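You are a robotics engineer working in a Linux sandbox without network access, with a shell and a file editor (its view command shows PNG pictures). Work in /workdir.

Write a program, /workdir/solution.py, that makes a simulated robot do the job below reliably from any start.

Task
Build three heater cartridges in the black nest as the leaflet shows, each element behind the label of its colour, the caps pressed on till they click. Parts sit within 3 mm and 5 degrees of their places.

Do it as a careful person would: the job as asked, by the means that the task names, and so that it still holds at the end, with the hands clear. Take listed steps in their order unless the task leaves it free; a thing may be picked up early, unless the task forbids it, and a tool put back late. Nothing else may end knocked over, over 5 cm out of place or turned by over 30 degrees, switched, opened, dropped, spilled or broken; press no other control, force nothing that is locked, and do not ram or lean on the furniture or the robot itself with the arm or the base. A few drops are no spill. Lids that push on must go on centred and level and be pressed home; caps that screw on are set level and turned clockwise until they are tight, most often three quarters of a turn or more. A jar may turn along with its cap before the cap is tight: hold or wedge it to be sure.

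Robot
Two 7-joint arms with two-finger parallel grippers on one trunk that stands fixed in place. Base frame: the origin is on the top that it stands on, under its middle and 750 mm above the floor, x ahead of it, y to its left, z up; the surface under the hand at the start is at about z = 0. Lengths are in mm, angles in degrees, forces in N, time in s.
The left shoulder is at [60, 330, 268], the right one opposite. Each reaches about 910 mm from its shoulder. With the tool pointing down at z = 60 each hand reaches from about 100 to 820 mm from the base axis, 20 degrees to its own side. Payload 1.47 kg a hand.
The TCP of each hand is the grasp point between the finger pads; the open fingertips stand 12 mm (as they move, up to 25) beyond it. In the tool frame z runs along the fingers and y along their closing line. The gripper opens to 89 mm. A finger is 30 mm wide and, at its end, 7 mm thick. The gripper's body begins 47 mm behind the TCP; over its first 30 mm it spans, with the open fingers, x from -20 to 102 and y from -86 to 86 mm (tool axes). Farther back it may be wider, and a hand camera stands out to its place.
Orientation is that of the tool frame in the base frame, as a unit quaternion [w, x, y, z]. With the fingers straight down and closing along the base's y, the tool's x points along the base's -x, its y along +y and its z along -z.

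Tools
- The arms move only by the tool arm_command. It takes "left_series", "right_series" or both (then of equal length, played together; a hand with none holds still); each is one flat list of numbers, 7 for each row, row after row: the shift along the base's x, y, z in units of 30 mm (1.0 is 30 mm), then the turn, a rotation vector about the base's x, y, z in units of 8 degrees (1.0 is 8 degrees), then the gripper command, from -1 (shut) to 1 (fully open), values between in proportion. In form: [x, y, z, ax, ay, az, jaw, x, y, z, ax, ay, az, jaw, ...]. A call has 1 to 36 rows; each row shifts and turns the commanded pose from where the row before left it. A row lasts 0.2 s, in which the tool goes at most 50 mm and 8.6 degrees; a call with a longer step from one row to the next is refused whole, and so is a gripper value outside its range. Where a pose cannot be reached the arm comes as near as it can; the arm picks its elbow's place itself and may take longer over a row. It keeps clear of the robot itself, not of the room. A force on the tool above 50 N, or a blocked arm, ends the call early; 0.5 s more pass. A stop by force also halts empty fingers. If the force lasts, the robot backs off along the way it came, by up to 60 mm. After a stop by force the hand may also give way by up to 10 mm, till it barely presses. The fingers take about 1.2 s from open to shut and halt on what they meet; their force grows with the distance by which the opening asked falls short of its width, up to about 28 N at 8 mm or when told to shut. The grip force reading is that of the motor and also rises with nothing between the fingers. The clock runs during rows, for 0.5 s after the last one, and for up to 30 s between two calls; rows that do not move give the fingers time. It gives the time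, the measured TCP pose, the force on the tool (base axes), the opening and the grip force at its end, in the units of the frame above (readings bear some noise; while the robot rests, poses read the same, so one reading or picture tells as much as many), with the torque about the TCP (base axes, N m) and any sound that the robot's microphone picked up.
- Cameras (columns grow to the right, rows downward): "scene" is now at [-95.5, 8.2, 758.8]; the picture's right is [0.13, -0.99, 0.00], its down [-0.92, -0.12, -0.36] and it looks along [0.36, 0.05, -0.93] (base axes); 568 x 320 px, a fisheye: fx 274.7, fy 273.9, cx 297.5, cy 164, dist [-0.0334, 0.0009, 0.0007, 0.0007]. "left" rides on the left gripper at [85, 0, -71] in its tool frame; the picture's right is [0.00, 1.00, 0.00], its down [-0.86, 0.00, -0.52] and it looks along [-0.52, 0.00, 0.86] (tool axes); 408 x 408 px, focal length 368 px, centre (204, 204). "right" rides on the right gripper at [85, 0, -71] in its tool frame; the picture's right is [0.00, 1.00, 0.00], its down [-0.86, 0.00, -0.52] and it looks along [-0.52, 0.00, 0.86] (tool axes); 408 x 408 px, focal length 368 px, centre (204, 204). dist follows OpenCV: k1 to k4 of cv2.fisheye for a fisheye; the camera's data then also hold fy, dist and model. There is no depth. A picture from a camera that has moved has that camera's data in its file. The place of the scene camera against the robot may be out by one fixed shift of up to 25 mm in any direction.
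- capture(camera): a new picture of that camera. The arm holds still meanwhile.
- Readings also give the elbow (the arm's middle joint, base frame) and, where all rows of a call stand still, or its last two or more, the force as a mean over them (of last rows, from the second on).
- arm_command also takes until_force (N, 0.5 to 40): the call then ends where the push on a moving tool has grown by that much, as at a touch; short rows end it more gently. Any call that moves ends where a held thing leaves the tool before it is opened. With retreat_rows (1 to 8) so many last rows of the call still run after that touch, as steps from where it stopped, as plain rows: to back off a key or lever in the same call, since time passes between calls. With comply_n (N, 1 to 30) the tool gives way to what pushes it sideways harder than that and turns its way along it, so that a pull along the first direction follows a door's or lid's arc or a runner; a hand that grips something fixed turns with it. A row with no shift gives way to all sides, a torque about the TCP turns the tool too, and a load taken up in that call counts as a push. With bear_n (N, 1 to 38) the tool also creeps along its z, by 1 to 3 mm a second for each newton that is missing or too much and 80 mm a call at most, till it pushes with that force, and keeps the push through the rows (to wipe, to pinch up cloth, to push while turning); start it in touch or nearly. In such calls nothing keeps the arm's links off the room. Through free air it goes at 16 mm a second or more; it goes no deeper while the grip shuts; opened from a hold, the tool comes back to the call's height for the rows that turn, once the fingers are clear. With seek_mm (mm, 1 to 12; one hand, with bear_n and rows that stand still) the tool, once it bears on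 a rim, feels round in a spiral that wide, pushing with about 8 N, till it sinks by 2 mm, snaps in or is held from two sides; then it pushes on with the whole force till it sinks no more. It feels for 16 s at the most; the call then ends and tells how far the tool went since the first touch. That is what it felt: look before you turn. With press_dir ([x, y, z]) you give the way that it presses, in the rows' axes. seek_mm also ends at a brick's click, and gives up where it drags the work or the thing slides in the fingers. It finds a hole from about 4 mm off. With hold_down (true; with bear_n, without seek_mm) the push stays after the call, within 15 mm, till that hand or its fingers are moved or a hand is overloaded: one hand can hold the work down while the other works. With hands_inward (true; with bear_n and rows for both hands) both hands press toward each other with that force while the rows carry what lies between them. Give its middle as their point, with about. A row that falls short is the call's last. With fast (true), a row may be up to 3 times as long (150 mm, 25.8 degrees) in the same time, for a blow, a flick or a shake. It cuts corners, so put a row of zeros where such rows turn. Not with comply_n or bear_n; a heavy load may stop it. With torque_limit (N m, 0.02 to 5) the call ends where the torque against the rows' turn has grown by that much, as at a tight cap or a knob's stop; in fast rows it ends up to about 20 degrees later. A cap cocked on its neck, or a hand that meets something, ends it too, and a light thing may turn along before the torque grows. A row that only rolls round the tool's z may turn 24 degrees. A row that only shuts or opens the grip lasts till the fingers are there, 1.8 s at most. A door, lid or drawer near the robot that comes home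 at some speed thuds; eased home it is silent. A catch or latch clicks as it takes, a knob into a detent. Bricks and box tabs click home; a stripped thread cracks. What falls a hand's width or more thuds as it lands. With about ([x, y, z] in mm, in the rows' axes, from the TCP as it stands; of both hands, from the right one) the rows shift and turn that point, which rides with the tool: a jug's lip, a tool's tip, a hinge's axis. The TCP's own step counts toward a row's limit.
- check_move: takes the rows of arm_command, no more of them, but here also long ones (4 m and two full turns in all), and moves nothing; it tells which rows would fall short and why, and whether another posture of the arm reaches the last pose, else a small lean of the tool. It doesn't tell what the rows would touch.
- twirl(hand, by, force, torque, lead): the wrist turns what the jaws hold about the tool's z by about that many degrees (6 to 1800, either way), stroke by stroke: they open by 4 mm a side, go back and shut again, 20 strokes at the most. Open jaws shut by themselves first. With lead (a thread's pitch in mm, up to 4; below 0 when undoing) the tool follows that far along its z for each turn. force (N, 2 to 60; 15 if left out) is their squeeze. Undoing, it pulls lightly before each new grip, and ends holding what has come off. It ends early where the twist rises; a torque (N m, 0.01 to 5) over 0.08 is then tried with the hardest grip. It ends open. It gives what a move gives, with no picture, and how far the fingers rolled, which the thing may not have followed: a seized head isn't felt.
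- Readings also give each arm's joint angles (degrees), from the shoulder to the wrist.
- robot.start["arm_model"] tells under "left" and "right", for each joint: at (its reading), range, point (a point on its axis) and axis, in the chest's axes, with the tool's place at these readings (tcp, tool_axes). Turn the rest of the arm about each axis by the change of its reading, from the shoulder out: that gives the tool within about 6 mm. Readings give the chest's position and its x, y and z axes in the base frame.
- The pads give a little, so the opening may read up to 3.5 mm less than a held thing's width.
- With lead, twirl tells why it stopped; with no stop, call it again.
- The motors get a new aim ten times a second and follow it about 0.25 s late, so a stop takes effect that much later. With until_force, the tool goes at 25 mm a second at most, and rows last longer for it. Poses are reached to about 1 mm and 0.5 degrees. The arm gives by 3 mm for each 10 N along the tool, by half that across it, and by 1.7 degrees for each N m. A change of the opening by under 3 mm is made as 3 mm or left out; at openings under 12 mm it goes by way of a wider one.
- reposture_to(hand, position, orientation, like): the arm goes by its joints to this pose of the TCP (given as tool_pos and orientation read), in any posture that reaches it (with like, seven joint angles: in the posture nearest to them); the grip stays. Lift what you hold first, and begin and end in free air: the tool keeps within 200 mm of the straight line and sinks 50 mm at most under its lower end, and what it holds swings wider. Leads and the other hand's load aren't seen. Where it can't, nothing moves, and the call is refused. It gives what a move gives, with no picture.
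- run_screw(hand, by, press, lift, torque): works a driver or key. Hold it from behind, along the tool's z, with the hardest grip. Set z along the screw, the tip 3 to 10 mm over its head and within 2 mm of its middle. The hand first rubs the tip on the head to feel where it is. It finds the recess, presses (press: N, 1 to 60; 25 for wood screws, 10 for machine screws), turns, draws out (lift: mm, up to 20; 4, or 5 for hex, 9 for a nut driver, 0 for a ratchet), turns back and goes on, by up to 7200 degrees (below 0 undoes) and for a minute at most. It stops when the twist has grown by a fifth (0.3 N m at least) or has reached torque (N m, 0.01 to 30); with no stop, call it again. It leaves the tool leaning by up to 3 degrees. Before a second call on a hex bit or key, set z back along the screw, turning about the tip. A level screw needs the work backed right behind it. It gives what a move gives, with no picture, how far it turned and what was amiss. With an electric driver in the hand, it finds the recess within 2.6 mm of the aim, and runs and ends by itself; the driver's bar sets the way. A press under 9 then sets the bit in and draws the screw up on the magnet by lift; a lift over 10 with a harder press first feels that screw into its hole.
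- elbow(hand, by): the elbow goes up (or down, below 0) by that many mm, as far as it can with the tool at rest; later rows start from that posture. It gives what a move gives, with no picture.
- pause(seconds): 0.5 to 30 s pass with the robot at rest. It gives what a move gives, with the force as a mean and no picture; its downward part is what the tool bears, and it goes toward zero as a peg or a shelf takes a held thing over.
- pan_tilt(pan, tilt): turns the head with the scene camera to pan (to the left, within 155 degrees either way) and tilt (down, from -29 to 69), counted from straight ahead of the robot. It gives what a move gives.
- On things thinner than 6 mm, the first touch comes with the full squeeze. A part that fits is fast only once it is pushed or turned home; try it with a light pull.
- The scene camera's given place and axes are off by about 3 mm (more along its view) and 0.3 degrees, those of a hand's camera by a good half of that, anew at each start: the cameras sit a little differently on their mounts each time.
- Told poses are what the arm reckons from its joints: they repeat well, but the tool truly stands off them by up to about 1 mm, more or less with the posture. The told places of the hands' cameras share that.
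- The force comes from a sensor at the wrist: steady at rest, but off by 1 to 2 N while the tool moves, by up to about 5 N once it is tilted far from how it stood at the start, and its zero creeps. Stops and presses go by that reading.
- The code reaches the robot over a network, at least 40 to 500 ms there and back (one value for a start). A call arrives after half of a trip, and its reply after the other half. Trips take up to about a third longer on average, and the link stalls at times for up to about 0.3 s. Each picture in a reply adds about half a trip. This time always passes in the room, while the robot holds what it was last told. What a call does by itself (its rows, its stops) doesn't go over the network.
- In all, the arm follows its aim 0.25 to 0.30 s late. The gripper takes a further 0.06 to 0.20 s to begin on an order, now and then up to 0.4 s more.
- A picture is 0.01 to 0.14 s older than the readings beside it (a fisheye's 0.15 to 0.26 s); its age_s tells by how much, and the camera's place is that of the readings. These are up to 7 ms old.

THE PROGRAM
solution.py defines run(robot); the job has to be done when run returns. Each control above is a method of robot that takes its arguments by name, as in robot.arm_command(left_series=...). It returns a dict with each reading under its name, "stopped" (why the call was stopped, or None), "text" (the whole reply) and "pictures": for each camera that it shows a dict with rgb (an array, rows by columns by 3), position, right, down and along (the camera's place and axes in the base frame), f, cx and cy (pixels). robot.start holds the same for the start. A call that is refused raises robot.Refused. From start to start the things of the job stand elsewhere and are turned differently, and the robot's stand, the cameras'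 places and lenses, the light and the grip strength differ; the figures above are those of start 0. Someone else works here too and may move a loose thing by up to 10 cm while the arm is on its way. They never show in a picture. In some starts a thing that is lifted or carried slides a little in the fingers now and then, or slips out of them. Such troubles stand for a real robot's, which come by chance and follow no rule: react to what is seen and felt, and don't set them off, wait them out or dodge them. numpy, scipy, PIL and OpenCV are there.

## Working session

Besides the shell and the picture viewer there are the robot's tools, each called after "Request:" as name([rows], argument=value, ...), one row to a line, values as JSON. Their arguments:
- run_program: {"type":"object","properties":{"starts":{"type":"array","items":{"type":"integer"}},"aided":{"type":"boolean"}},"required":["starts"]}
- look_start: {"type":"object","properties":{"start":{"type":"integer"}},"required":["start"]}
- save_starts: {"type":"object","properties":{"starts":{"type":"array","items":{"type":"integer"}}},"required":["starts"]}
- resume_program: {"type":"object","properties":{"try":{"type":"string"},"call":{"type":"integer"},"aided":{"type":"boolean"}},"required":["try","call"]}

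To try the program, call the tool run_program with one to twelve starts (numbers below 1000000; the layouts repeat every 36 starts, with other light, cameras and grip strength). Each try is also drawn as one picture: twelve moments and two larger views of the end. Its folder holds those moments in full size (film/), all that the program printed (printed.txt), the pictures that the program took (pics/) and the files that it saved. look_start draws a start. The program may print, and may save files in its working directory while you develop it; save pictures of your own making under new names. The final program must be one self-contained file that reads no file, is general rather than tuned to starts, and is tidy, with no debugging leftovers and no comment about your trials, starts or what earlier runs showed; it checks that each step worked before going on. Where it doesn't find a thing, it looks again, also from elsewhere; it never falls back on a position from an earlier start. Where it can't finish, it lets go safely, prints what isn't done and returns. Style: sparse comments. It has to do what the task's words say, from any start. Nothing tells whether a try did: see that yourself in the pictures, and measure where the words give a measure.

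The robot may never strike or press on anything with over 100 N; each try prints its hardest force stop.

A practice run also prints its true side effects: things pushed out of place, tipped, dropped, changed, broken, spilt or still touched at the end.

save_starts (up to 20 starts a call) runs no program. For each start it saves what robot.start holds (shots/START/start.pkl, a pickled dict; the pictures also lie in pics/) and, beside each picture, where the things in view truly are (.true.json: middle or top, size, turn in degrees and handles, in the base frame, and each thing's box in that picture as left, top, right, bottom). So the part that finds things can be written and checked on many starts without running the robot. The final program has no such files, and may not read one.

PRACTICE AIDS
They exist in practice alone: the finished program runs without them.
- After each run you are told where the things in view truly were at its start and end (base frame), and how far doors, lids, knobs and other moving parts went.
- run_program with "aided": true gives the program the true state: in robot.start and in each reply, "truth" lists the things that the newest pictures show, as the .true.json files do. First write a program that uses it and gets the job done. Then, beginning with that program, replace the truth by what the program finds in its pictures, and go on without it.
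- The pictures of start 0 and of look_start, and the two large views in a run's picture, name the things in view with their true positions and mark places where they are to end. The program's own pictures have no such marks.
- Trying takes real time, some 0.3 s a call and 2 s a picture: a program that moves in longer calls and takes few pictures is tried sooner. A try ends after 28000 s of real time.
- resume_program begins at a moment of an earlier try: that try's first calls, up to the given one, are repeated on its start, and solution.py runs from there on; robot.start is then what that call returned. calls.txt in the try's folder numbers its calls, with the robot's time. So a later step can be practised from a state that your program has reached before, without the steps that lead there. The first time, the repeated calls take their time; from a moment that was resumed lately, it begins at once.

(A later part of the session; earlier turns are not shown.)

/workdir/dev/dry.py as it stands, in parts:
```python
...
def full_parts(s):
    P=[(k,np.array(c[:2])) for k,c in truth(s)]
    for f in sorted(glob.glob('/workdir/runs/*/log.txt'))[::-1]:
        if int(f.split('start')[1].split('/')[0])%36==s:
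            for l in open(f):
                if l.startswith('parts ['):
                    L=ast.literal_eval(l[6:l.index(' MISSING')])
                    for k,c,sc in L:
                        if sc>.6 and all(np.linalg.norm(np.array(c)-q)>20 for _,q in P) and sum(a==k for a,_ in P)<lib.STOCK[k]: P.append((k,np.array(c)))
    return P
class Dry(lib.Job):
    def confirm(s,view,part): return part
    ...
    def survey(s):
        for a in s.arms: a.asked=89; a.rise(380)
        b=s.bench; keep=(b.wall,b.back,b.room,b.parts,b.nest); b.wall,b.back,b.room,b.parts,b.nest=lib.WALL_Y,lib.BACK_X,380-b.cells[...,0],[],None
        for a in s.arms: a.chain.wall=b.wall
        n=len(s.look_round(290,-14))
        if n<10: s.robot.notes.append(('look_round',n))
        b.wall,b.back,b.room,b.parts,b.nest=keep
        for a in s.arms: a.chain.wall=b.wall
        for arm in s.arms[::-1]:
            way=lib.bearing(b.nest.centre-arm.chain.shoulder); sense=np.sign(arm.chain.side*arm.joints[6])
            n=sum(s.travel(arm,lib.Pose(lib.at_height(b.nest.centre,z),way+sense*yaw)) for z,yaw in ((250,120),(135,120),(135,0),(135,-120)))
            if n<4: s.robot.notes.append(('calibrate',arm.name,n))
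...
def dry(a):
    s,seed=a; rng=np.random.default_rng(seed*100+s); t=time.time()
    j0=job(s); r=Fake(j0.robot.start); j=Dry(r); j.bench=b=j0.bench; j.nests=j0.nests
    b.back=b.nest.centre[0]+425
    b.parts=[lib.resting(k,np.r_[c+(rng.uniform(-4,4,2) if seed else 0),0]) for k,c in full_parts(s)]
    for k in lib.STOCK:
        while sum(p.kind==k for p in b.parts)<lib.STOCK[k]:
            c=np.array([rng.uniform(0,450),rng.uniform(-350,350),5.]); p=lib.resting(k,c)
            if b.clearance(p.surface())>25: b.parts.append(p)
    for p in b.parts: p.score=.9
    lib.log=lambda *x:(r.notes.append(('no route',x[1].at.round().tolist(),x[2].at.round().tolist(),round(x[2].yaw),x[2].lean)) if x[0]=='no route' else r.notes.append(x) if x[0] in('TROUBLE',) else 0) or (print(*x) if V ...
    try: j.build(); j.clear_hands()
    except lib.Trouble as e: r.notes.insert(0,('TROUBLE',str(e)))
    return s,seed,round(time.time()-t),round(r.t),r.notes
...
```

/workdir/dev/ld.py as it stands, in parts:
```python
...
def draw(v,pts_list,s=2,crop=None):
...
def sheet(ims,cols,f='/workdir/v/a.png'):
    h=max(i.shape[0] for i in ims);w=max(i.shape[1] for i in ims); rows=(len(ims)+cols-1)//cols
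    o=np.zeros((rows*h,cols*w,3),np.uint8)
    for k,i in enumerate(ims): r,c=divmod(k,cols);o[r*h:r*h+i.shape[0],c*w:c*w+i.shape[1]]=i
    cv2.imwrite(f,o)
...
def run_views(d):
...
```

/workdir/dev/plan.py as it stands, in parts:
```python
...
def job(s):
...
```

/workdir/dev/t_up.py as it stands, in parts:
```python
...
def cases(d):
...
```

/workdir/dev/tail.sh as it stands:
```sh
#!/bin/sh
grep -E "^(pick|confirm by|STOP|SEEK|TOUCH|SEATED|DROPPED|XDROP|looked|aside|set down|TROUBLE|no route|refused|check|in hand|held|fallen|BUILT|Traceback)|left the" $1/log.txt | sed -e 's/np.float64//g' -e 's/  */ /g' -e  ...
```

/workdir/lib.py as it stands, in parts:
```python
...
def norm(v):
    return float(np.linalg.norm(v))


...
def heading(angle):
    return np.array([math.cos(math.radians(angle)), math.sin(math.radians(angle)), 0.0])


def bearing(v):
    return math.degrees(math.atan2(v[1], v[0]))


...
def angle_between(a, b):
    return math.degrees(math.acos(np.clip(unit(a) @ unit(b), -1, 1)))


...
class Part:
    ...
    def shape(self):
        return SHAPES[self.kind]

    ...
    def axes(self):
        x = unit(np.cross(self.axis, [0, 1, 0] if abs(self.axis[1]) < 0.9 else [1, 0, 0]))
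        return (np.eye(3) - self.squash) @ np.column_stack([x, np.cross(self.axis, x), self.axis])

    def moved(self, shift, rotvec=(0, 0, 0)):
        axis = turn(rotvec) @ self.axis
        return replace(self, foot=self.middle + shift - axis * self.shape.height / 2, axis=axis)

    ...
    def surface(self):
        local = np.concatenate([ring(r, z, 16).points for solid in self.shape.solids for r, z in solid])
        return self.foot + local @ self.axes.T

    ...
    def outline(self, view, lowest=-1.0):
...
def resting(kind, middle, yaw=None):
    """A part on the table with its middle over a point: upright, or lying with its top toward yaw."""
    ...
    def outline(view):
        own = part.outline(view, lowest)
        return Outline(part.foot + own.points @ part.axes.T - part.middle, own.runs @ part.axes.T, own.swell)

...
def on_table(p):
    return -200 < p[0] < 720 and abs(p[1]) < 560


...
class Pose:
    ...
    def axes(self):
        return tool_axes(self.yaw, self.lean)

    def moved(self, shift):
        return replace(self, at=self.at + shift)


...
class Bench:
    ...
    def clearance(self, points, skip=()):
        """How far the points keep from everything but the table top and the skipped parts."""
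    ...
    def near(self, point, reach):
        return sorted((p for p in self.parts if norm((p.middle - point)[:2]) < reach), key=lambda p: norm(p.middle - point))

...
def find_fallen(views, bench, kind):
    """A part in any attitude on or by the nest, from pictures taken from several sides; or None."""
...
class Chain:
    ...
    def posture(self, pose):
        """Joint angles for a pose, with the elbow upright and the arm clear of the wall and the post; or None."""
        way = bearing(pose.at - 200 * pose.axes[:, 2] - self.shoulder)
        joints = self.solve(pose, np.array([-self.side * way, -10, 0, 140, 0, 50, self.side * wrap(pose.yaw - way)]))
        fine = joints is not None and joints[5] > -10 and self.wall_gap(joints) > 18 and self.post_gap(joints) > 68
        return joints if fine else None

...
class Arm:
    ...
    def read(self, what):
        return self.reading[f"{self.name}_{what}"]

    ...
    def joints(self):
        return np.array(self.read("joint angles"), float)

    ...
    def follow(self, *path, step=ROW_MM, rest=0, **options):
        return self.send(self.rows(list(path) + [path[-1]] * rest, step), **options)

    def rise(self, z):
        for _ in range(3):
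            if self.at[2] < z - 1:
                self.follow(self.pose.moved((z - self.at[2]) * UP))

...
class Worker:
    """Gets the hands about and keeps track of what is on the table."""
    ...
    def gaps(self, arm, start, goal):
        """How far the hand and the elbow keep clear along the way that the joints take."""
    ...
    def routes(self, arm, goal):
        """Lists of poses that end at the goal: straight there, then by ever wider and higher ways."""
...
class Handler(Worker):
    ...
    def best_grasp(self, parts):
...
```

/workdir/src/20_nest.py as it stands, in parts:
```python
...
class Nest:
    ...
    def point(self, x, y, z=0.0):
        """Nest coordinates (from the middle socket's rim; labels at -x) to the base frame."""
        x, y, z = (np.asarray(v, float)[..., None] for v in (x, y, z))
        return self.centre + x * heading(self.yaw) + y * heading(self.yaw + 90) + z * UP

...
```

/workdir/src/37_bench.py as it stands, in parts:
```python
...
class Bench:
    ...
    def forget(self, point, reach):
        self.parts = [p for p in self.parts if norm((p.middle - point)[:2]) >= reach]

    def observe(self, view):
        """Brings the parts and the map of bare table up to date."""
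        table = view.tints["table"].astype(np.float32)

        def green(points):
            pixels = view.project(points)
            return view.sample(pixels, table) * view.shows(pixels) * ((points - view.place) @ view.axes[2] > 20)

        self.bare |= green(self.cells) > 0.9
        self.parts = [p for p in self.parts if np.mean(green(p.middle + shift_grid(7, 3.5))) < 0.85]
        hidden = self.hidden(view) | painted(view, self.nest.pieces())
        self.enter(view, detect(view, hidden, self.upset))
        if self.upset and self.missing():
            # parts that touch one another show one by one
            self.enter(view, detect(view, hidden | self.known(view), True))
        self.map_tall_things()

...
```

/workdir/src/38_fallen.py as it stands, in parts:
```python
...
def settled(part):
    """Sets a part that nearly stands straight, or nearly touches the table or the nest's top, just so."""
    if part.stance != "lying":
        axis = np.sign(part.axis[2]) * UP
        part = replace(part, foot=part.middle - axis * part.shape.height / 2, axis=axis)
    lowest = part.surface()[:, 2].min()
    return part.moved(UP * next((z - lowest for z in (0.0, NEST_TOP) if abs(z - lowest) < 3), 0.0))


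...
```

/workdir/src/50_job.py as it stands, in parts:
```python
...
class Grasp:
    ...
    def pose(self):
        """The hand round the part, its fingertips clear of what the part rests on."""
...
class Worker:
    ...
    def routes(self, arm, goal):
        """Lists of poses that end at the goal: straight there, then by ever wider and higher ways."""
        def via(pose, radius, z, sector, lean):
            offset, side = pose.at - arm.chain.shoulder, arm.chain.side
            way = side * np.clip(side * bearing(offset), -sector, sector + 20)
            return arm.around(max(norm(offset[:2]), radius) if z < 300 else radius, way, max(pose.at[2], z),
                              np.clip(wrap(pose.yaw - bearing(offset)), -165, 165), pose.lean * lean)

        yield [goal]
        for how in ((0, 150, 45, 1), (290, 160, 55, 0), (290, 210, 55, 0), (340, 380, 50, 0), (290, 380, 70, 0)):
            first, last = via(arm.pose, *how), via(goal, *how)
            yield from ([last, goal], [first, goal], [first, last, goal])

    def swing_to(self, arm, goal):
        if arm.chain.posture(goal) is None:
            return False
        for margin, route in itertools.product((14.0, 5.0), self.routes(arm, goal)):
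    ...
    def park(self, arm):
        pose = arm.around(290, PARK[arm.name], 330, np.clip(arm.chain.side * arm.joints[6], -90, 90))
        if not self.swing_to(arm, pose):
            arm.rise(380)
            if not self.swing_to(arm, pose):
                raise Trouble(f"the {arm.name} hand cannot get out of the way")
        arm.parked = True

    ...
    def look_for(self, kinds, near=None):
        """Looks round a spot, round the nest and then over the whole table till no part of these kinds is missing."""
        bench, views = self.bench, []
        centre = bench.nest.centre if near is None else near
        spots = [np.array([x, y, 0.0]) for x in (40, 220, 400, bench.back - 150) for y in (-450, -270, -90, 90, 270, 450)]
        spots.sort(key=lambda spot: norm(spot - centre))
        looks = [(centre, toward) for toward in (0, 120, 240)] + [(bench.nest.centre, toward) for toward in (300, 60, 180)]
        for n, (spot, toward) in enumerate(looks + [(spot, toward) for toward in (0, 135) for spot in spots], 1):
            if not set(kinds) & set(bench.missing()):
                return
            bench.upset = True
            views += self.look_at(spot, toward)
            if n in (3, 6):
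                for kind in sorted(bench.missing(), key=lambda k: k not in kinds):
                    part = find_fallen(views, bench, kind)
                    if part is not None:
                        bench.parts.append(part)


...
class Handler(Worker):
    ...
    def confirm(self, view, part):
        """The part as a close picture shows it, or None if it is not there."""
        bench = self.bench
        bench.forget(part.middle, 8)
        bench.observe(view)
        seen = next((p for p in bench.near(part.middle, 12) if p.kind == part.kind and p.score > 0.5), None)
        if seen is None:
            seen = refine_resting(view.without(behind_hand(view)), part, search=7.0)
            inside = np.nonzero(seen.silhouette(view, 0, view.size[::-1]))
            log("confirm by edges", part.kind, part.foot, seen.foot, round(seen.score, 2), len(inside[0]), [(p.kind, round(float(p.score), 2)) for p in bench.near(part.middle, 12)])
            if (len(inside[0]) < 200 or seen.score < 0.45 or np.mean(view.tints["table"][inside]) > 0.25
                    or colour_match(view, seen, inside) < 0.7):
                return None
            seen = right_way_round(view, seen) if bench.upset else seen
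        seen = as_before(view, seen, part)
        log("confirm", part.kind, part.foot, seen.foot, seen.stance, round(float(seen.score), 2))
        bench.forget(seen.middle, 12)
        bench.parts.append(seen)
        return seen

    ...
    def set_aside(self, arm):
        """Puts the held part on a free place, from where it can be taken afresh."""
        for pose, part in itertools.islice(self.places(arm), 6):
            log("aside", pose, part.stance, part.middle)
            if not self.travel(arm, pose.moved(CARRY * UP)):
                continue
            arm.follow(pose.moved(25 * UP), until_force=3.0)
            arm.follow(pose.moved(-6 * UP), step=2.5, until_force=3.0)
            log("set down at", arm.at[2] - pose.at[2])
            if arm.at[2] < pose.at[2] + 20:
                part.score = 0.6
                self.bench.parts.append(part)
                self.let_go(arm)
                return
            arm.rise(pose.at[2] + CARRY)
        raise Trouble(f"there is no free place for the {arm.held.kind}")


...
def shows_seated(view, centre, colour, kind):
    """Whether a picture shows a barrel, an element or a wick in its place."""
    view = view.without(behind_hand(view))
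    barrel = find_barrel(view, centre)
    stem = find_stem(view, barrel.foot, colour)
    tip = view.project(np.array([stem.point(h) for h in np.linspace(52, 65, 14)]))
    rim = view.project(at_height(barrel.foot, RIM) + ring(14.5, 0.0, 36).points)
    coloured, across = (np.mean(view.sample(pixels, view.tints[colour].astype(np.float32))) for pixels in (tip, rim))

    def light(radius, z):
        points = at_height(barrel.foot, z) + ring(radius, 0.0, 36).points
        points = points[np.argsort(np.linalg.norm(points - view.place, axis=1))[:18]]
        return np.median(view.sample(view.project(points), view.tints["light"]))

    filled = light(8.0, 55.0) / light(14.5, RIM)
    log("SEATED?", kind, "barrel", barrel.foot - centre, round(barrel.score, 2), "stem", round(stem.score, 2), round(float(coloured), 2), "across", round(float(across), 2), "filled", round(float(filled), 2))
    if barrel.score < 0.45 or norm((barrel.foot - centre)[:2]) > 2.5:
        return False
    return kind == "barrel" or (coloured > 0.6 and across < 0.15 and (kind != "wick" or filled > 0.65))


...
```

```bash
cd /workdir/dev; sed -i "s/if l.startswith('parts \['):/if l.startswith('parts [') and ' MISSING' in l and 'np.' not in l:/" dry.py; python3 - <<'EOF'
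from dry import *
print([(s,len(full_parts(s))) for s in range(36)])
EOF
time timeout 570 python3 dry.py 0
```

```text
[(0, 15), (1, 15), (2, 15), (3, 15), (4, 15), (5, 15), (6, 15), (7, 15), (8, 15), (9, 14), (10, 15), (11, 15), (12, 15), (13, 15), (14, 15), (15, 15), (16, 13), (17, 15), (18, 14), (19, 15), (20, 15), (21, 15), (22, 15), (23, 15), (24, 15), (25, 15), (26, 15), (27, 15), (28, 15), (29, 15), (30, 15), (31, 15), (32, 15), (33, 15), (34, 15), (35, 15)]
0 0 24 324 0 []
1 0 26 350 0 []
2 0 27 335 0 []
3 0 16 348 0 []
4 0 30 331 0 []
5 0 23 339 0 []
6 0 23 339 0 []
7 0 44 334 0 []
8 0 21 372 0 []
9 0 17 327 0 []
10 0 25 352 0 []
11 0 23 387 0 []
12 0 24 364 0 []
13 0 29 355 0 []
14 0 23 385 0 []
15 0 18 324 0 []
16 0 38 399 0 []
17 0 23 377 0 []
18 0 21 340 0 []
19 0 25 338 0 []
20 0 24 324 0 []
21 0 21 392 4 [('no route', [249.0, 61.0, 125.0], [-28.0, 142.0, 125.0], -129, 6), ('pick failed', 'barrel', [-22.0, 150.0, 26.0], 'left', -129, 6), ('no route', [249.0, 61.0, 125.0], [-31.0, 147.0, 125.0], -159, 6), ('pick failed', 'barrel', [-22.0, 150.0, 26.0], 'left', -159, 6)]
22 0 11 331 0 []
23 0 9 313 0 []
24 0 23 323 0 []
25 0 18 403 0 []
26 0 31 363 0 []
27 0 27 354 2 [('no route', [347.0, -370.0, 330.0], [8.0, -156.0, 123.0], 136, 15), ('pick failed', 'wick', [12.0, -160.0, 20.0], 'right', 136, 15)]
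28 0 24 372 6 [('no route', [550.0, -330.0, 380.0], [341.0, -260.0, 330.0], 149, 0.0), ('no route', [550.0, -330.0, 380.0], [341.0, -260.0, 330.0], 82, 0.0), ('no route', [550.0, -330.0, 380.0], [341.0, -260.0, 330.0], 14, 0.0), ('no route', [550.0, -330.0, 380.0], [341.0, -260.0, 330.0], -54, 0.0)]
29 0 12 359 0 []
30 0 13 357 0 []
31 0 22 369 0 []
32 0 34 351 0 []
33 0 17 339 0 []
34 0 21 324 0 []
35 0 33 339 0 []
real	7m8.214s
user	13m53.112s
sys	0m0.379s
```

```bash
cd /workdir/dev; cat > t_r2.py <<'EOF'
from dry import *
import dry as D
orig=lib.Worker.swing_to
def sw(s,arm,goal):
    j0=arm.joints.copy()
    ok=orig(s,arm,goal)
    if not ok:
        print('FAIL',arm.name,arm.pose,goal,j0.round(),arm.chain.posture(goal))
        for route in s.routes(arm,goal):
            ps=[arm.chain.posture(p) for p in route]
            if any(p is None for p in ps): print('   none',[p is None for p in ps]); continue
            legs=[s.gaps(arm,a,b) for a,b in zip([arm.joints]+ps,ps)]
            print('   ',[(l[0].round(),l.min(0).round(),l[-1].round()) for l in legs].__str__().replace('array',''))
        sys.exit()
    return ok
lib.Worker.swing_to=sw
dry((int(sys.argv[1]),int(sys.argv[2])))
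EOF
for s in 28 21 27; do python3 t_r2.py $s 0; done
```

```text
FAIL right Pose(at=array([ 549.6, -330.5,  380. ]), yaw=179.88540847917102, lean=0.0) Pose(at=array([ 341.29, -259.74,  330.  ]), yaw=149.0, lean=0.0) [ -66.   45.  106.   85.  -45.  105. -148.] [  14.03  -36.99    0.    132.72    0.     84.27 -134.96]
    [(([  5., -59.]), ([-25., -59.]), ([130.,  49.]))]
    [(([  5., -59.]), ([-25., -59.]), ([130.,  49.])), (([130.,  49.]), ([130.,  49.]), ([130.,  49.]))]
    [(([  5., -59.]), ([-69., -59.]), ([ 2., 90.])), (([ 2., 90.]), ([ 2., 49.]), ([130.,  49.]))]
    [(([  5., -59.]), ([-69., -59.]), ([ 2., 90.])), (([ 2., 90.]), ([ 2., 49.]), ([130.,  49.])), (([130.,  49.]), ([130.,  49.]), ([130.,  49.]))]
    [(([  5., -59.]), ([-25., -59.]), ([130.,  49.])), (([130.,  49.]), ([130.,  49.]), ([130.,  49.]))]
    [(([  5., -59.]), ([-69., -59.]), ([ 2., 90.])), (([ 2., 90.]), ([ 2., 49.]), ([130.,  49.]))]
    [(([  5., -59.]), ([-69., -59.]), ([ 2., 90.])), (([ 2., 90.]), ([ 2., 49.]), ([130.,  49.])), (([130.,  49.]), ([130.,  49.]), ([130.,  49.]))]
    [(([  5., -59.]), ([-25., -59.]), ([130.,  49.])), (([130.,  49.]), ([130.,  49.]), ([130.,  49.]))]
    [(([  5., -59.]), ([-69., -59.]), ([ 2., 90.])), (([ 2., 90.]), ([ 2., 49.]), ([130.,  49.]))]
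    [(([  5., -59.]), ([-69., -59.]), ([ 2., 90.])), (([ 2., 90.]), ([ 2., 49.]), ([130.,  49.])), (([130.,  49.]), ([130.,  49.]), ([130.,  49.]))]
    [(([  5., -59.]), ([-17., -59.]), ([104.,  62.])), (([104.,  62.]), ([104.,  49.]), ([130.,  49.]))]
    [(([  5., -59.]), ([-24., -59.]), ([106.,  90.])), (([106.,  90.]), ([106.,  49.]), ([130.,  49.]))]
    [(([  5., -59.]), ([-24., -59.]), ([106.,  90.])), (([106.,  90.]), ([102.,  62.]), ([104.,  62.])), (([104.,  62.]), ([104.,  49.]), ([130.,  49.]))]
    [(([  5., -59.]), ([-11., -59.]), ([153.,  51.])), (([153.,  51.]), ([130.,  49.]), ([130.,  49.]))]
    [(([  5., -59.]), ([-16., -59.]), ([109.,  90.])), (([109.,  90.]), ([109.,  49.]), ([130.,  49.]))]
    [(([  5., -59.]), ([-16., -59.]), ([109.,  90.])), (([109.,  90.]), ([109.,  51.]), ([153.,  51.])), (([153.,  51.]), ([130.,  49.]), ([130.,  49.]))]
FAIL left Pose(at=array([248.85,  60.58, 125.  ]), yaw=-54.977393135075374, lean=3.0000000000000013) Pose(at=array([-28.32, 142.32, 124.61]), yaw=-129.44155917145724, lean=6) [ 55. -16.   0. 151.   0.  48.   0.] [116.46 -44.13   0.02 169.85  -1.54  60.13 -12.14]
    [(([ 43., 615.]), ([-35., 609.]), ([ 42., 693.]))]
    [(([ 43., 615.]), ([ 43., 615.]), ([ 81., 720.])), (([ 81., 720.]), ([-17., 676.]), ([ 42., 693.]))]
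    [(([ 43., 615.]), ([ 43., 615.]), ([ 69., 645.])), (([ 69., 645.]), ([-31., 621.]), ([ 42., 693.]))]
    [(([ 43., 615.]), ([ 43., 615.]), ([ 69., 645.])), (([ 69., 645.]), ([ 69., 645.]), ([ 81., 720.])), (([ 81., 720.]), ([-17., 676.]), ([ 42., 693.]))]
    [(([ 43., 615.]), ([ 43., 615.]), ([ 78., 658.])), (([ 78., 658.]), ([-33., 645.]), ([ 42., 693.]))]
    [(([ 43., 615.]), ([ 43., 615.]), ([ 78., 626.])), (([ 78., 626.]), ([-34., 618.]), ([ 42., 693.]))]
    [(([ 43., 615.]), ([ 43., 615.]), ([ 78., 626.])), (([ 78., 626.]), ([ 78., 626.]), ([ 78., 658.])), (([ 78., 658.]), ([-33., 645.]), ([ 42., 693.]))]
    [(([ 43., 615.]), ([ 43., 615.]), ([128., 658.])), (([128., 658.]), ([-32., 644.]), ([ 42., 693.]))]
    [(([ 43., 615.]), ([ 43., 615.]), ([128., 626.])), (([128., 626.]), ([-35., 618.]), ([ 42., 693.]))]
    [(([ 43., 615.]), ([ 43., 615.]), ([128., 626.])), (([128., 626.]), ([128., 626.]), ([128., 658.])), (([128., 658.]), ([-32., 644.]), ([ 42., 693.]))]
    [(([ 43., 615.]), ([ 43., 602.]), ([192., 631.])), (([192., 631.]), ([-34., 604.]), ([ 42., 693.]))]
    [(([ 43., 615.]), ([ 43., 602.]), ([195., 631.])), (([195., 631.]), ([-32., 604.]), ([ 42., 693.]))]
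    [(([ 43., 615.]), ([ 43., 602.]), ([195., 631.])), (([195., 631.]), ([192., 631.]), ([192., 631.])), (([192., 631.]), ([-34., 604.]), ([ 42., 693.]))]
    [(([ 43., 615.]), ([ 43., 595.]), ([ 74., 632.])), (([ 74., 632.]), ([-31., 622.]), ([ 42., 693.]))]
    [(([ 43., 615.]), ([ 43., 609.]), ([149., 658.])), (([149., 658.]), ([-34., 628.]), ([ 42., 693.]))]
    [(([ 43., 615.]), ([ 43., 609.]), ([149., 658.])), (([149., 658.]), ([ 74., 632.]), ([ 74., 632.])), (([ 74., 632.]), ([-31., 622.]), ([ 42., 693.]))]
FAIL right Pose(at=array([ 347.28, -370.46,  330.  ]), yaw=-7.989947472795279, lean=0.0) Pose(at=array([   8.18, -156.29,  122.52]), yaw=135.78956814907318, lean=15) [ -8. -37.  -0. 133.   0.  84.  -0.] [113.29 -41.63   0.05 168.3   -6.11  67.35 -19.41]
    [(([170., 146.]), ([-12.,  42.]), ([30., 42.]))]
    [(([170., 146.]), ([78., 35.]), ([78., 35.])), (([78., 35.]), ([ 2., 32.]), ([30., 42.]))]
    [(([170., 146.]), ([170., 146.]), ([170., 146.])), (([170., 146.]), ([-12.,  42.]), ([30., 42.]))]
    [(([170., 146.]), ([170., 146.]), ([170., 146.])), (([170., 146.]), ([78., 35.]), ([78., 35.])), (([78., 35.]), ([ 2., 32.]), ([30., 42.]))]
    [(([170., 146.]), ([106.,  82.]), ([106.,  82.])), (([106.,  82.]), ([-20.,  42.]), ([30., 42.]))]
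    [(([170., 146.]), ([170., 146.]), ([170., 146.])), (([170., 146.]), ([-12.,  42.]), ([30., 42.]))]
    [(([170., 146.]), ([170., 146.]), ([170., 146.])), (([170., 146.]), ([106.,  82.]), ([106.,  82.])), (([106.,  82.]), ([-20.,  42.]), ([30., 42.]))]
    [(([170., 146.]), ([140.,  67.]), ([140.,  67.])), (([140.,  67.]), ([-21.,  42.]), ([30., 42.]))]
    [(([170., 146.]), ([170., 146.]), ([170., 146.])), (([170., 146.]), ([-12.,  42.]), ([30., 42.]))]
    [(([170., 146.]), ([170., 146.]), ([170., 146.])), (([170., 146.]), ([140.,  67.]), ([140.,  67.])), (([140.,  67.]), ([-21.,  42.]), ([30., 42.]))]
    [(([170., 146.]), ([170., 102.]), ([195., 106.])), (([195., 106.]), ([-31.,  42.]), ([30., 42.]))]
    [(([170., 146.]), ([163., 139.]), ([163., 139.])), (([163., 139.]), ([-19.,  42.]), ([30., 42.]))]
    [(([170., 146.]), ([163., 139.]), ([163., 139.])), (([163., 139.]), ([163., 106.]), ([195., 106.])), (([195., 106.]), ([-31.,  42.]), ([30., 42.]))]
    [(([170., 146.]), ([81., 67.]), ([81., 72.])), (([81., 72.]), ([-31.,  42.]), ([30., 42.]))]
    [(([170., 146.]), ([170., 146.]), ([170., 146.])), (([170., 146.]), ([-14.,  42.]), ([30., 42.]))]
    [(([170., 146.]), ([170., 146.]), ([170., 146.])), (([170., 146.]), ([81., 68.]), ([81., 72.])), (([81., 72.]), ([-31.,  42.]), ([30., 42.]))]
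```

```bash
cd /workdir; python3 - <<'EOF'
import re
p='src/50_job.py'; s=open(p).read()
s=s.replace('''            yield from ([last, goal], [first, goal], [first, last, goal])
''','''            yield from ([last, goal], [first, goal], [first, last, goal])
        for turned in (90, -90, 160, -160):   # past the post with the camera turned away from it
            first, last = (replace(pose, yaw=bearing(pose.at - arm.chain.shoulder) + turned) for pose in (arm.pose, goal))
            yield from ([via(last, 0, 150, 45, 1), last, goal], [first, via(first, 0, 150, 45, 1), goal])
''')
s=s.replace('''            arm.rise(380)
        for radius, way in ((290, -14)''','''            arm.rise(380)
            if arm.at[0] > 450:
                arm.follow(arm.pose.moved((450 - arm.at[0], 0, 0)))
        for radius, way in ((290, -14)''')
open(p,'w').write(s)
p='dev/dry.py'; s=open(p).read()
s=s.replace("a.asked=89; a.rise(380)","a.asked=89; a.rise(380); a.follow(a.pose.moved((min(450-a.at[0],0),0,0)))")
s=s.replace("    for p in b.parts: p.score=.9\n","""    for p in list(b.parts)[::1 if seed>=10 else 99]:
        for _ in range(20*(seed>0)):
            q=p.moved(lib.heading(rng.uniform(0,360))*rng.uniform(0,100 if seed<10 else 60))
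            if b.clearance(q.surface(),[p])>8 and lib.on_table(q.middle): b.parts[b.parts.index(p)]=q; break
    for p in b.parts: p.score=.9
""")
open(p,'w').write(s)
EOF
sh mk.sh; cd dev; python3 dry.py 0 21 27 28 11; grep -l "looked at" ../runs/01[678]*/log.txt | while read f; do echo $f $(grep -c DROPPED $f) $(grep -c "looked at" $f); done
```

```text
21 0 24 401 0 []
27 0 25 355 2 [('no route', [347.0, -370.0, 330.0], [8.0, -156.0, 123.0], 136, 15), ('pick failed', 'wick', [12.0, -160.0, 20.0], 'right', 136, 15)]
28 0 31 393 0 []
11 0 21 387 0 []
../runs/016_start0/log.txt 0 20
../runs/016_start14/log.txt 2 2
../runs/016_start2/log.txt 5 5
../runs/016_start33/log.txt 0 2
../runs/016_start7/log.txt 3 4
../runs/017_start0/log.txt 0 19
../runs/017_start2/log.txt 4 4
../runs/017_start40/log.txt 0 2
../runs/017_start44/log.txt 0 1
../runs/017_start45/log.txt 0 1
../runs/017_start46/log.txt 0 1
../runs/017_start53/log.txt 1 6
../runs/017_start7/log.txt 1 2
../runs/018_start0/log.txt 0 24
../runs/018_start18/log.txt 0 1
../runs/018_start19/log.txt 0 1
../runs/018_start2/log.txt 5 5
../runs/018_start21/log.txt 2 2
../runs/018_start22/log.txt 0 1
../runs/018_start23/log.txt 1 1
../runs/018_start26/log.txt 0 1
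../runs/018_start7/log.txt 4 4
```

```bash
cd /workdir; sh dev/tail.sh runs/018_start0 12 200; cat runs/018_start0/printed.txt | tail -3; echo; sh dev/tail.sh runs/017_start44 400 220 | grep -B3 -A3 "looked at"; cat dev/t_up.py; cat dev/x_drop.py
```

```text
set down at -0.1
pick cap lying [ 418.5 -380.2 19.4 ] right -8.0 33 cost 25.9 back 45
held [-11.8 0. 20.7] [ 0.8 0. -0.5] seen [ 0.3 -0.2 0. ] 0.5
aside Pose(at=array([ 467.3, -394.9 , 21.2]), yaw=37.0, lean=-56.8) upright [ 476.0 -388.3 8. ]
set down at 3.9
pick cap upright [ 476.0 -388.3 0. ] right -8.0 0 cost 31.0 back 45
held [-0.2 0. 27.9] [-0. 0. -1.] seen [ 0.5 -0.1 -0. ] 0.5
in hand [0.0 0.1 0. ] 0.5 0.5 w 38.9
STOP cap [ 0.2 0.1 60.4] tips 64.3
STOP cap [ 1.4 1.5 51.8] tips 55.7
TOUCH 68.0
BUILT cap 2
All three cartridges are built.

TOUCH 62.4
BUILT seal 2
pick cap upright [ 319.2 -164.3 0. ] right 32.6 0 cost 23.5 back 45
looked at [ 319.2 -165.2 8. ] [('cap', 'upright', [381.0, -182.0], 0.8), ('cap', 'upright', [263.0, -310.0], 0.8)] MISSING []
pick cap upright [ 381.1 -182.1 0. ] right 24.7 0 cost 25.8 back 45
held [ 0.1 0. 27.8] [ 0.0 0. -1. ] seen [0.2 0.0 0. ] 0.6
in hand [-0. 0.0 0. ] 0.6 0.6 w 38.8
# replays a run; after each drop, fits the fallen part to the next views
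from plan import *
import re
lib.log=lambda *a:0
def cases(d):
    f='/workdir/dev/cache_'+d.split('/')[-1]+'.pkl'
    try: return pickle.load(open(f,'rb'))
    except FileNotFoundError: pass
    import copy
    L=open(d+'/log.txt').read().replace('np.float64','').split('\n'); V={v.n:v for v in run_views(d)}
    b=lib.Bench([np.array([60,330,268.]),np.array([60,-330,268.])]); out=[]; cur=None; early=[]
    for l in L:
        if l.startswith('calibrated'):
            m=re.search(r'array\(\[(.*?)\]\), yaw=\((.*?)\), colours=(\(.*?\))',l)
            b.nest=lib.Nest(np.array(eval('['+m[1]+']')),float(m[2]),eval(m[3]))
        elif l.startswith('parts'):
            b.parts=[lib.resting(k,c+[0]) for k,c,s in eval(l[6:l.index('MISS')])]
            for p in b.parts: p.score=.6
        elif l.startswith('confirm ') and 'edges' not in l: last=np.array([float(x) for x in re.findall(r'\[(.*?)\]',l)[1].split()])
        elif l.startswith('held'): b.forget(last,15)
        elif l.startswith('pick'): cur=None
        elif l.startswith('BUILT'): b.built[int(l.split()[2])].append(l.split()[1]); cur=None
        elif l.startswith('DROPPED'): b.upset=True; cur=[l.split()[1],[],None]; out.append(cur)
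        elif l.startswith('PIC') and cur and len(cur[1])<6:
            v=V[int(l.split()[1])]; b.observe(v); cur[1].append(v); cur[2]=copy.deepcopy(b)
    out=[c for c in out if len(c[1])>1]
    pickle.dump(out,open(f,'wb')); return out
def one(d):
    ims=[]; o=[]
    j=job(int(d.split('start')[1])%36)
    for kind,views,b in cases(d):
        t=time.time()
        p=lib.find_fallen(views,b,kind)
        if p is None: continue
        t1=time.time()
        b.room,b.wall,b.back=j.bench.room,j.bench.wall,715; b.parts.append(p); j.bench=b; G=j.best_grasp([p])
        o.append(f"{d[-7:]} n{[v.n for v in views]} {kind} {t1-t:.0f}s {p.middle.round()} ax{p.axis[2]:.2f} e{p.score:.2f} "+(f"{G.arm.name} yaw {G.yaw:.0f} lean {G.lean} sh {G.shift} play {G.play} room {G.room:.1f} cost {G.cost:.0f}" if G else "NO GRASP")+f" {time.time()-t1:.0f}s")
        ims+=[draw(v,[p.foot+p.outline(v).points@p.axes.T],2,(p.middle,66)) for v in (views+views)[:3]]
    return '\n'.join(o),ims
if __name__=='__main__':
    I=[]
    for r,ims in Pool(2).imap(one,[f'/workdir/runs/{s[:3]}_start{s[4:]}' if ':' in s else f'/workdir/runs/019_start{s}' for s in sys.argv[1:]]): print(r,flush=True); I+=ims
    sheet(I,6)

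_Job = Job
class Job(_Job):
    """lets parts fall near the nest at random moments"""
    P = 0.45
    def __init__(self, robot):
        super().__init__(robot)
        self.rng = np.random.default_rng(int(abs(robot.start["pictures"]["scene"]["rgb"].astype(int).sum())) % 100000)
        self.count = {}
    def insert(self, arm, i):
        kind, rng = arm.held.kind, self.rng
        level = "e" if kind in COLOURS else kind
        if rng.random() < self.P and self.count.get(level, 0) < 2:
            self.count[level] = self.count.get(level, 0) + 1
            came = arm.at.copy()
            if not any(self.travel(arm, pose) for pose in self.nest_pose(arm, i)[:4]):
                return False
            mode = rng.choice(["fly", "fly", "still", "down"])
            held, here = arm.held, arm.pose
            if mode == "fly":
                back = unit(at_height(came - arm.at, 0)) * rng.uniform(50, 110)
                if arm.can_follow(here.moved(back)): arm.follow(here.moved(back))
                rows = arm.rows([here], rng.uniform(12, 25))
            elif mode == "down":
                c = self.nests[arm.name].socket(i)
                rows = arm.rows([carrying(arm, at_height(c, z), here.yaw) for z in (CARRY - 5, ENTRY[kind] + 8)], 8)
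            else:
                rows = arm.rows([here] * 2)
            k = 0 if mode != "down" else int(rng.integers(0, 3))
            arm.asked = SHAPES[kind].grip_width + 5
            rows = [r[:6] + [r[6] if n < k else 2 * arm.asked / FULL_OPENING - 1] for n, r in enumerate(rows)]
            arm.held = None
            arm.send(rows + [[0.0] * 6 + rows[-1][6:]] * 3)
            arm.held = held
            log("XDROP", kind, mode, i)
            raise Dropped(arm)
        return super().insert(arm, i)
```

```bash
cd /workdir; sh dev/tail.sh runs/020_start28 14 260; echo; sh dev/tail.sh runs/020_start6 8 260; cd dev; cat t_v.py; time python3 t_up.py 020:6 020:28
```

```text
held [13.4 0. 75.6] [-0.2 0. -0.9] seen [ 0.1 -0.1 -0. ] 0.6
aside Pose(at=array([273.3, 196.7, 76.5]), yaw=-32.0, lean=15.0) upright [267.6 200.2 33. ]
set down at -0.0
pick red upright [267.6 200.2 0. ] left -32.0 0 cost 2.9
held [-0.0 0. 77.2] [-0. 0. -1.] seen [ 0.4 -0.3 0. ] 0.6
in hand [-0.2 0.2 0. ] 0.7 0.6 w 8.1
STOP red [-0.1 -0.4 10.1] tips 62.3
SEATED? red barrel [ 0.3 0.1 -18. ] 0.6 stem 1.0 1.0 filled 0.1
BUILT red 2
pick wick upright [375.7 83.8 0. ] left -67.9 0 cost 14.7
held [-0.3 0. 53.8] [ 0. -0. -1.] seen [ 0.3 -0.0 0. ] 0.8
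aside Pose(at=array([377.1, 285.5, 53.8]), yaw=-8.0, lean=-0.0) upright [376.7 285.5 20. ]
set down at 0.0
TROUBLE the yellow is out of reach

pick cap upright [ 167.4 -109.8 0. ] right 64.0 0 cost 2.9
held [ 0.3 0. 28.3] [ 0. -0. -1.] seen [ 0.8 -0.1 0. ] 0.6
in hand [-0.0 0.0 0. ] 0.6 0.6 w 38.9
STOP cap [-0.0 0.0 60.4] tips 64.7
STOP cap [ 0.7 1.0 51.8] tips 56.1
TOUCH 68.4
BUILT cap 0
TROUBLE the cap is out of reach
from ld import *
ims=[]
for a in sys.argv[2:]:
    d,ns=a.split(':'); V={v.n:v for v in run_views('/workdir/runs/'+d)}
    ims+=[draw(V[int(n)],[],1) for n in ns.split(',')]
sheet(ims,int(sys.argv[1]))
_start6 n[66, 67, 68] yellow 10s [279.  90.  57.] ax1.00 e0.59 left yaw -93 lean 0 sh 0 play 18 room 17.5 cost 32 0s
_start6 n[108, 109, 110] cap 3s [278. -48.  13.] ax-0.97 e0.75 right yaw -113 lean 26 sh 7 play 9 room 5.9 cost 94 28s
_start6 n[113, 114, 115] cap 2s [280. -51.  19.] ax0.70 e0.62 right yaw -102 lean 33 sh 0 play 18 room 4.3 cost 66 0s
start28 n[53, 54, 55] yellow 9s [303. 137.  10.] ax-0.19 e0.80 left yaw 11 lean 33 sh 0 play 18 room 11.5 cost 38 0s
real	0m57.790s
user	1m10.161s
sys	0m1.357s
```

```bash
cd /workdir; sh dev/tail.sh runs/020_start28 60 260 | head -48; cd dev; python3 t_v.py 3 020_start28:53,54,55
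```

```text
pick barrel upright [367.5 241.9 0. ] left 14.0 0 cost 9.6
held [ 0.2 0. 54.6] [-0. -0. -1.] seen [ 1.0 -0.0 -0. ] 0.6
XDROP barrel fly 0
DROPPED barrel [221.9 -25.7 125.7]
looked at [221.9 -25.7 125.7] [] MISSING ['barrel']
looked at [221.9 -25.7 125.7] [] MISSING ['barrel']
looked at [221.9 -25.7 125.7] [('barrel', 'lying', [342.0, -60.0], 0.7)] MISSING []
pick barrel lying [361.9 -76.3 16. ] left 320.0 0 cost 163.7
held [26.1 0. 15.3] [-1. -0. -0.] seen [ 0.0 -0.1 -0. ] 0.8
aside Pose(at=array([331.2, 160.6, 31.3]), yaw=-77.0, lean=-0.0) lying [331.2 160.5 16. ]
set down at 0.2
pick barrel lying [337.1 135.1 16. ] left 103.0 33 cost 7.7
held [-26.4 0. 33.6] [ 0.8 0. -0.5] seen [ 0.6 -0.2 0. ] 0.6
aside Pose(at=array([363.6, 228.5, 40.4]), yaw=74.0, lean=-57.1) upright [367.5 241.9 26. ]
set down at -0.3
pick barrel upright [367.5 241.9 0. ] left 14.0 0 cost 9.6
held [ 0.3 0. 54.2] [ 0. 0. -1.] seen [ 1.3 -0.0 0. ] 0.7
in hand [-1.5 0.0 0. ] 0.7 0.7 w 30.9
STOP barrel [0.0 0.0 5.7] tips 35.2
SEATED? barrel barrel [ -0.3 0.0 -18. ] 0.8 stem 0.4 0.0 filled 0.2
BUILT barrel 0
pick blue upright [238.1 267.8 0. ] left -19.2 6 cost 27.3
held [ 5.4 0. 76.4] [-0.1 0. -0.9] seen [-0.1 -0.3 0. ] 0.7
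aside Pose(at=array([297.7, 261.9, 76.5]), yaw=-16.0, lean=5.8) upright [295.4 262.5 33. ]
set down at -0.1
pick blue upright [295.4 262.5 0. ] left -16.0 0 cost 2.9
held [ 0.5 0. 77.6] [-0. 0. -1.] seen [ 0.4 -0.3 -0. ] 0.7
in hand [-0.1 0.2 0. ] 0.7 0.7 w 7.5
STOP blue [ 0.5 -1.0 9.5] tips 62.2
SEATED? blue barrel [ 0.2 0.0 -18. ] 0.8 stem 0.9 1.0 filled 0.1
BUILT blue 0
pick yellow upright [221.3 354.6 0. ] left 8.6 12 cost 31.7
held [10.9 0. 75.7] [-0.2 -0. -0.9] seen [ 0.7 -0.1 0. ] 0.6
aside Pose(at=array([307.5, 364.9, 76.3]), yaw=8.0, lean=12.0) upright [302.5 364.2 33. ]
set down at -0.0
pick yellow upright [302.5 364.2 0. ] left 8.0 0 cost 2.9
held [ 0.3 0. 76.7 ] [ 0. 0. -1.] seen [-0.7 0.0 0. ] 0.8
XDROP yellow fly 1
DROPPED yellow [231.6 44.9 133.5 ]
looked at [231.6 44.9 133.5 ] [] MISSING ['yellow']
looked at [231.6 44.9 133.5 ] [] MISSING ['yellow']
looked at [231.6 44.9 133.5 ] [] MISSING ['yellow']
fallen yellow 3 [(0.6, 0.8, [303.0, 137.0, 9.0], -0.1)]
pick yellow lying [271.4 130.9 16.0] left 11.2 33 cost 14.4
confirm by edges yellow [271.4 130.9 16.0] [276.3 131.6 16.0] 0.8 4150 []
pick red upright [173.1 229.9 0. ] left -41.4 15 cost 34.6
held [13.4 0. 75.6] [-0.2 0. -0.9] seen [ 0.1 -0.1 -0. ] 0.6
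aside Pose(at=array([273.3, 196.7, 76.5]), yaw=-32.0, lean=15.0) upright [267.6 200.2 33. ]
```

View /workdir/v/a.png

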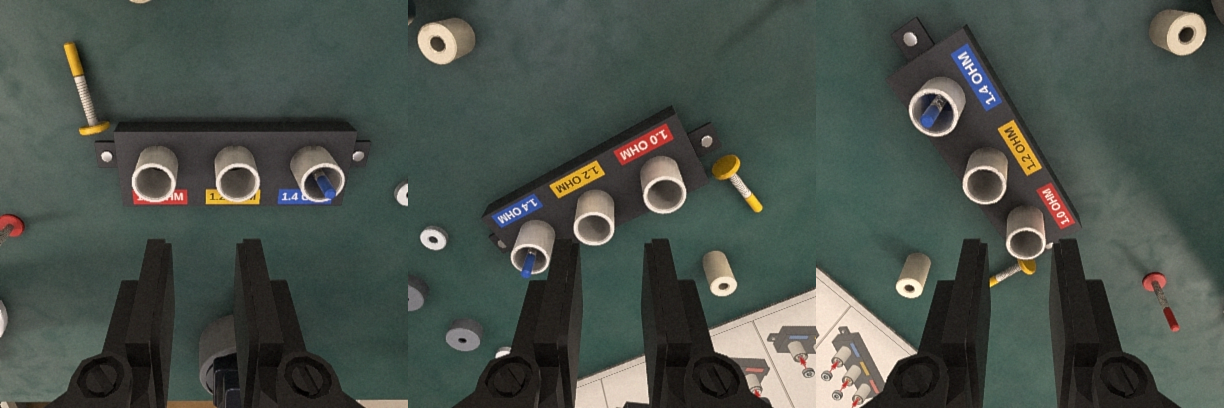

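```bash
cd /workdir; grep -n -A8 "confirm by edges yellow" runs/020_start28/log.txt | cut -c1-260; grep -n "^wall\|^calibrated" runs/020_start28/log.txt | cut -c1-250; cat > dev/t_y.py <<'EOF'
from t_up import *
kind,views,b=cases('/workdir/runs/020_start28')[-1]
j=job(28); b.room,b.wall,b.back=j.bench.room,j.bench.wall,690; j.bench=b
p=lib.find_fallen(views,b,kind); print(p)
v=[v for v in run_views('/workdir/runs/020_start28') if v.n==56][0]
b.parts.append(p)
lib.log=print
q=j.confirm(v,p); print(q)
G=j.best_grasp([q]); print(G and (G.arm.name,G.yaw,G.lean,G.room,G.cost))
sheet([draw(v,[x.foot+x.outline(v).points@x.axes.T for x in (p,q)],2)],1)
EOF
cd dev; python3 t_y.py
```

```text
377:confirm by edges yellow [271.47 130.9   16.04] [276.31 131.63  16.04] 0.82 4150 []
378-confirm yellow [271.47 130.9   16.04] [276.31 131.63  16.04] lying 0.82
379-pick red upright [173.17 229.96   0.  ] left -41.48 15 cost 34.69
380-swing [ 41. -50.  -0. 171.  -0.  74.  -0.] [ 1. -0. -0. -0. -0.  0.  0.]
381-left at [173.2 229.6 129.5] err [-0.5   0.11  0.21] F [-0.2, -0.2, -0.2] w 19.5 0.1 t 519.1 gap 641 
382-PIC 57 left
383-confirm red [173.17 229.96   0.  ] [173.37 230.11   0.  ] upright 0.73
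384-left at [178.1 226.  131.1] err [-0.12  0.18 -0.06] F [-0.5, -0.2, 0.0] w 25.5 0.1 t 522.6 gap 637 
385-left at [178.2 226.   76.6] err [-0.02  0.18  0.44] F [-0.5, -0.3, 0.3] w 25.5 0.1 t 525.9 gap 637 
23:wall -500.0 695.0 [246.42  18.96  24.  ]
38:calibrated right [-0.17 -0.07  3.98 -0.08 -0.1  -0.07] Nest(centre=array([247.19,  20.3 ,  24.  ]), yaw=np.float64(-0.011045234704521366), colours=('blue', 'yellow', 'red')) 0.94 4
55:calibrated left [-0.35  1.25  4.17 -0.05 -0.13 -0.07] Nest(centre=array([246.64,  19.6 ,  24.  ]), yaw=np.float64(-0.03650626598406941), colours=('blue', 'yellow', 'red')) 0.93 4
Part(kind='yellow', foot=array([271.47, 130.9 ,  16.04]), axis=array([ 0.96,  0.19, -0.19]), score=0.8035288238525391, squash=0.0)
confirm by edges yellow [271.47 130.9   16.04] [276.31 131.63  16.04] 0.82 4150 []
confirm yellow [271.47 130.9   16.04] [276.31 131.63  16.04] lying 0.82
Part(kind='yellow', foot=array([276.31, 131.63,  16.04]), axis=array([ 0.96,  0.19, -0.19]), score=0.8159886937941948, squash=0.0)
None
```

```bash
cd /workdir/dev; cat >> t_y.py <<'EOF'
print(b.near(q.middle,100)); print(lib.resting('yellow',q.middle,11))
EOF
python3 t_y.py | tail -2
```

```text
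[Part(kind='yellow', foot=array([276.31, 131.63,  16.04]), axis=array([ 0.96,  0.19, -0.19]), score=0.8159886937941948, squash=0.0), Part(kind='yellow', foot=array([294.75, 135.23,  12.51]), axis=array([ 0.97,  0.19, -0.13]), score=np.float64(0.4208780486064546), squash=0.0), Part(kind='wick', foot=array([375.87,  84.37,   0.  ]), axis=array([0., 0., 1.]), score=np.float64(0.6757836326809585), squash=0.0)]
Part(kind='yellow', foot=array([276.01, 131.57,  12.51]), axis=array([ 0.97,  0.19, -0.13]), score=0.0, squash=0.0)
```

View /workdir/v/a.png

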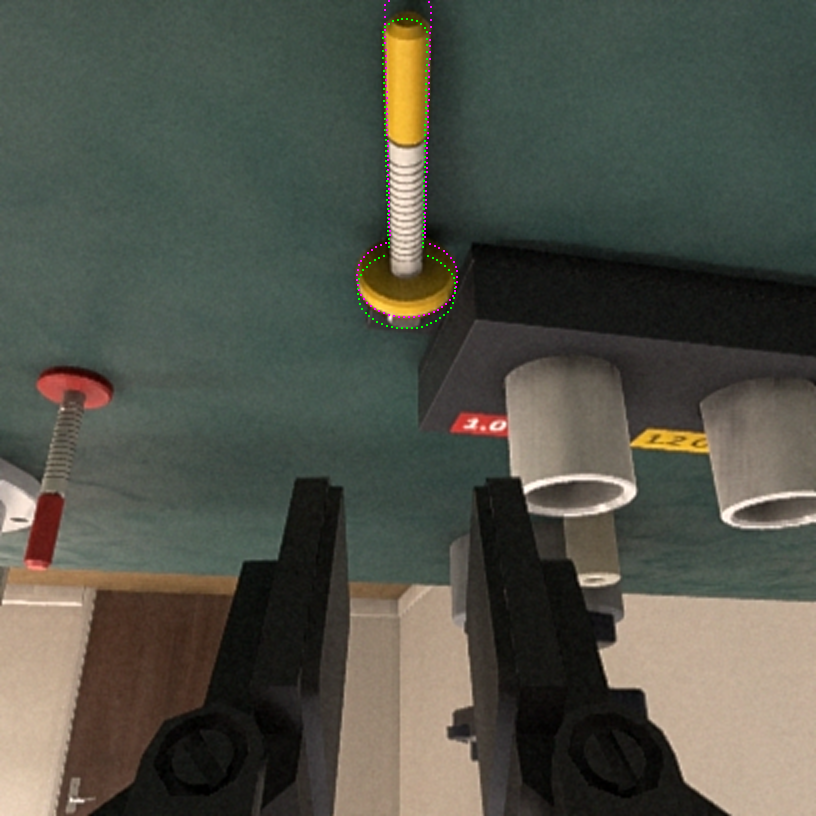

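```bash
cd /workdir; python3 - <<'EOF'
p='src/37_bench.py'; s=open(p).read()
s=s.replace('''    def observe(self, view):
        """Brings the parts''','''    def put(self, part):
        """Enters a part in place of whatever was thought to be there."""
        for height in np.linspace(0, part.shape.height, 5):
            self.forget(part.point(height), 12)
        self.parts.append(part)

    def observe(self, view):
        """Brings the parts''')
open(p,'w').write(s)
p='src/50_job.py'; s=open(p).read()
s=s.replace('''        bench.forget(seen.middle, 12)
        bench.parts.append(seen)
''','''        bench.put(seen)
''')
s=s.replace('''                    if part is not None:
                        bench.parts.append(part)''','''                    if part is not None:
                        bench.put(part)''')
s=s.replace("self.bench.parts.append(part)\n                self.let_go","self.bench.put(part)\n                self.let_go")
s=s.replace("norm((barrel.foot - centre)[:2]) > 2.5","norm((barrel.foot - centre)[:2]) > 3")
open(p,'w').write(s)
p='src/38_fallen.py'; s=open(p).read()
s=s.replace('''    """Sets a part that nearly stands straight, or nearly touches the table or the nest's top, just so."""
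''','''    """Sets a part that nearly stands or lies straight, or nearly touches the table or the nest's top, just so."""
    flat = resting(part.kind, part.middle, bearing(part.axis))
    if angle_between(flat.axis, part.axis) < 6 and norm(flat.middle - part.middle) < 4:
        return replace(flat, score=part.score)
''')
open(p,'w').write(s)
EOF
sh mk.sh; cd dev; python3 t_y.py | tail -6; cat t_seat.py; grep -n "SEATED" ../runs/020_start3/log.txt | tail -5 | cut -c1-200;  grep -n "^PIC 251" -A2 ../runs/020_start3/log.txt | cut -c1-200
```

```text
confirm by edges yellow [271.17 130.84  12.51] [271.98 130.83  12.51] 0.86 3889 []
confirm yellow [271.17 130.84  12.51] [271.98 130.83  12.51] lying 0.86
Part(kind='yellow', foot=array([271.98, 130.83,  12.51]), axis=array([ 0.97,  0.19, -0.13]), score=0.8642857142857143, squash=0.0)
('left', 10.939170915333179, 25, 13.942669596607246, np.float64(34.83830619246836))
[Part(kind='yellow', foot=array([271.98, 130.83,  12.51]), axis=array([ 0.97,  0.19, -0.13]), score=0.8642857142857143, squash=0.0), Part(kind='wick', foot=array([375.87,  84.37,   0.  ]), axis=array([0., 0., 1.]), score=np.float64(0.6757836326809585), squash=0.0)]
Part(kind='yellow', foot=array([271.99, 130.8 ,  12.51]), axis=array([ 0.97,  0.19, -0.13]), score=0.0, squash=0.0)
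from t_up import *
def one(d):
    L=open(d+'/log.txt').read().replace('np.float64','').split('\n'); V={v.n:v for v in run_views(d)}; N={}; out=[]
    for k,l in enumerate(L):
        if l.startswith('calibrated'):
            m=re.search(r'array\(\[(.*?)\]\), yaw=\((.*?)\), colours=(\(.*?\))',l)
            N[l.split()[1]]=lib.Nest(np.array(eval('['+m[1]+']')),float(m[2]),eval(m[3]))
        elif l.startswith('PIC'): v=V[int(l.split()[1])]
        elif l.startswith('SEATED') and L[k+1].startswith('BUILT') and 'barrel barrel' not in l:
            i=int(L[k+1].split()[2]); n=N[v.camera]; got=[]
            lib.log=lambda *a:got.append(a)
            ok=lib.shows_seated(v,n.socket(i),n.colours[i],l.split()[1]); a=got[-1]
            out.append((d[-11:],v.n,bool(ok),a[4],a[9],round(lib.norm(a[3][:2]),1)))
    return out
R=sum(Pool(2).map(one,sorted(glob.glob('/workdir/runs/018*')+glob.glob('/workdir/runs/020*'))),[])
print(len(R),[r for r in R if not r[2]],sorted(r[3] for r in R)[:6],sorted(r[4] for r in R)[-6:],sorted(r[5] for r in R)[-6:])
110:SEATED? barrel barrel [ -0.88  -2.17 -18.  ] 0.22 stem 0.1 0.0 filled 0.54
1322:SEATED? barrel barrel [ -0.17   0.6  -18.  ] 0.68 stem 0.35 0.0 filled 0.24
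1392:SEATED? barrel barrel [ -0.64   0.8  -18.  ] 0.7 stem 0.4 0.0 filled 0.24
1415:SEATED? red barrel [  0.     0.01 -18.  ] 0.78 stem 0.54 1.0 filled 0.37
1759:SEATED? blue barrel [ -0.25   0.87 -18.  ] 0.83 stem 0.9 1.0 filled 0.15
1414:PIC 251 left
1415-SEATED? red barrel [  0.     0.01 -18.  ] 0.78 stem 0.54 1.0 filled 0.37
1416-BUILT red 2
```

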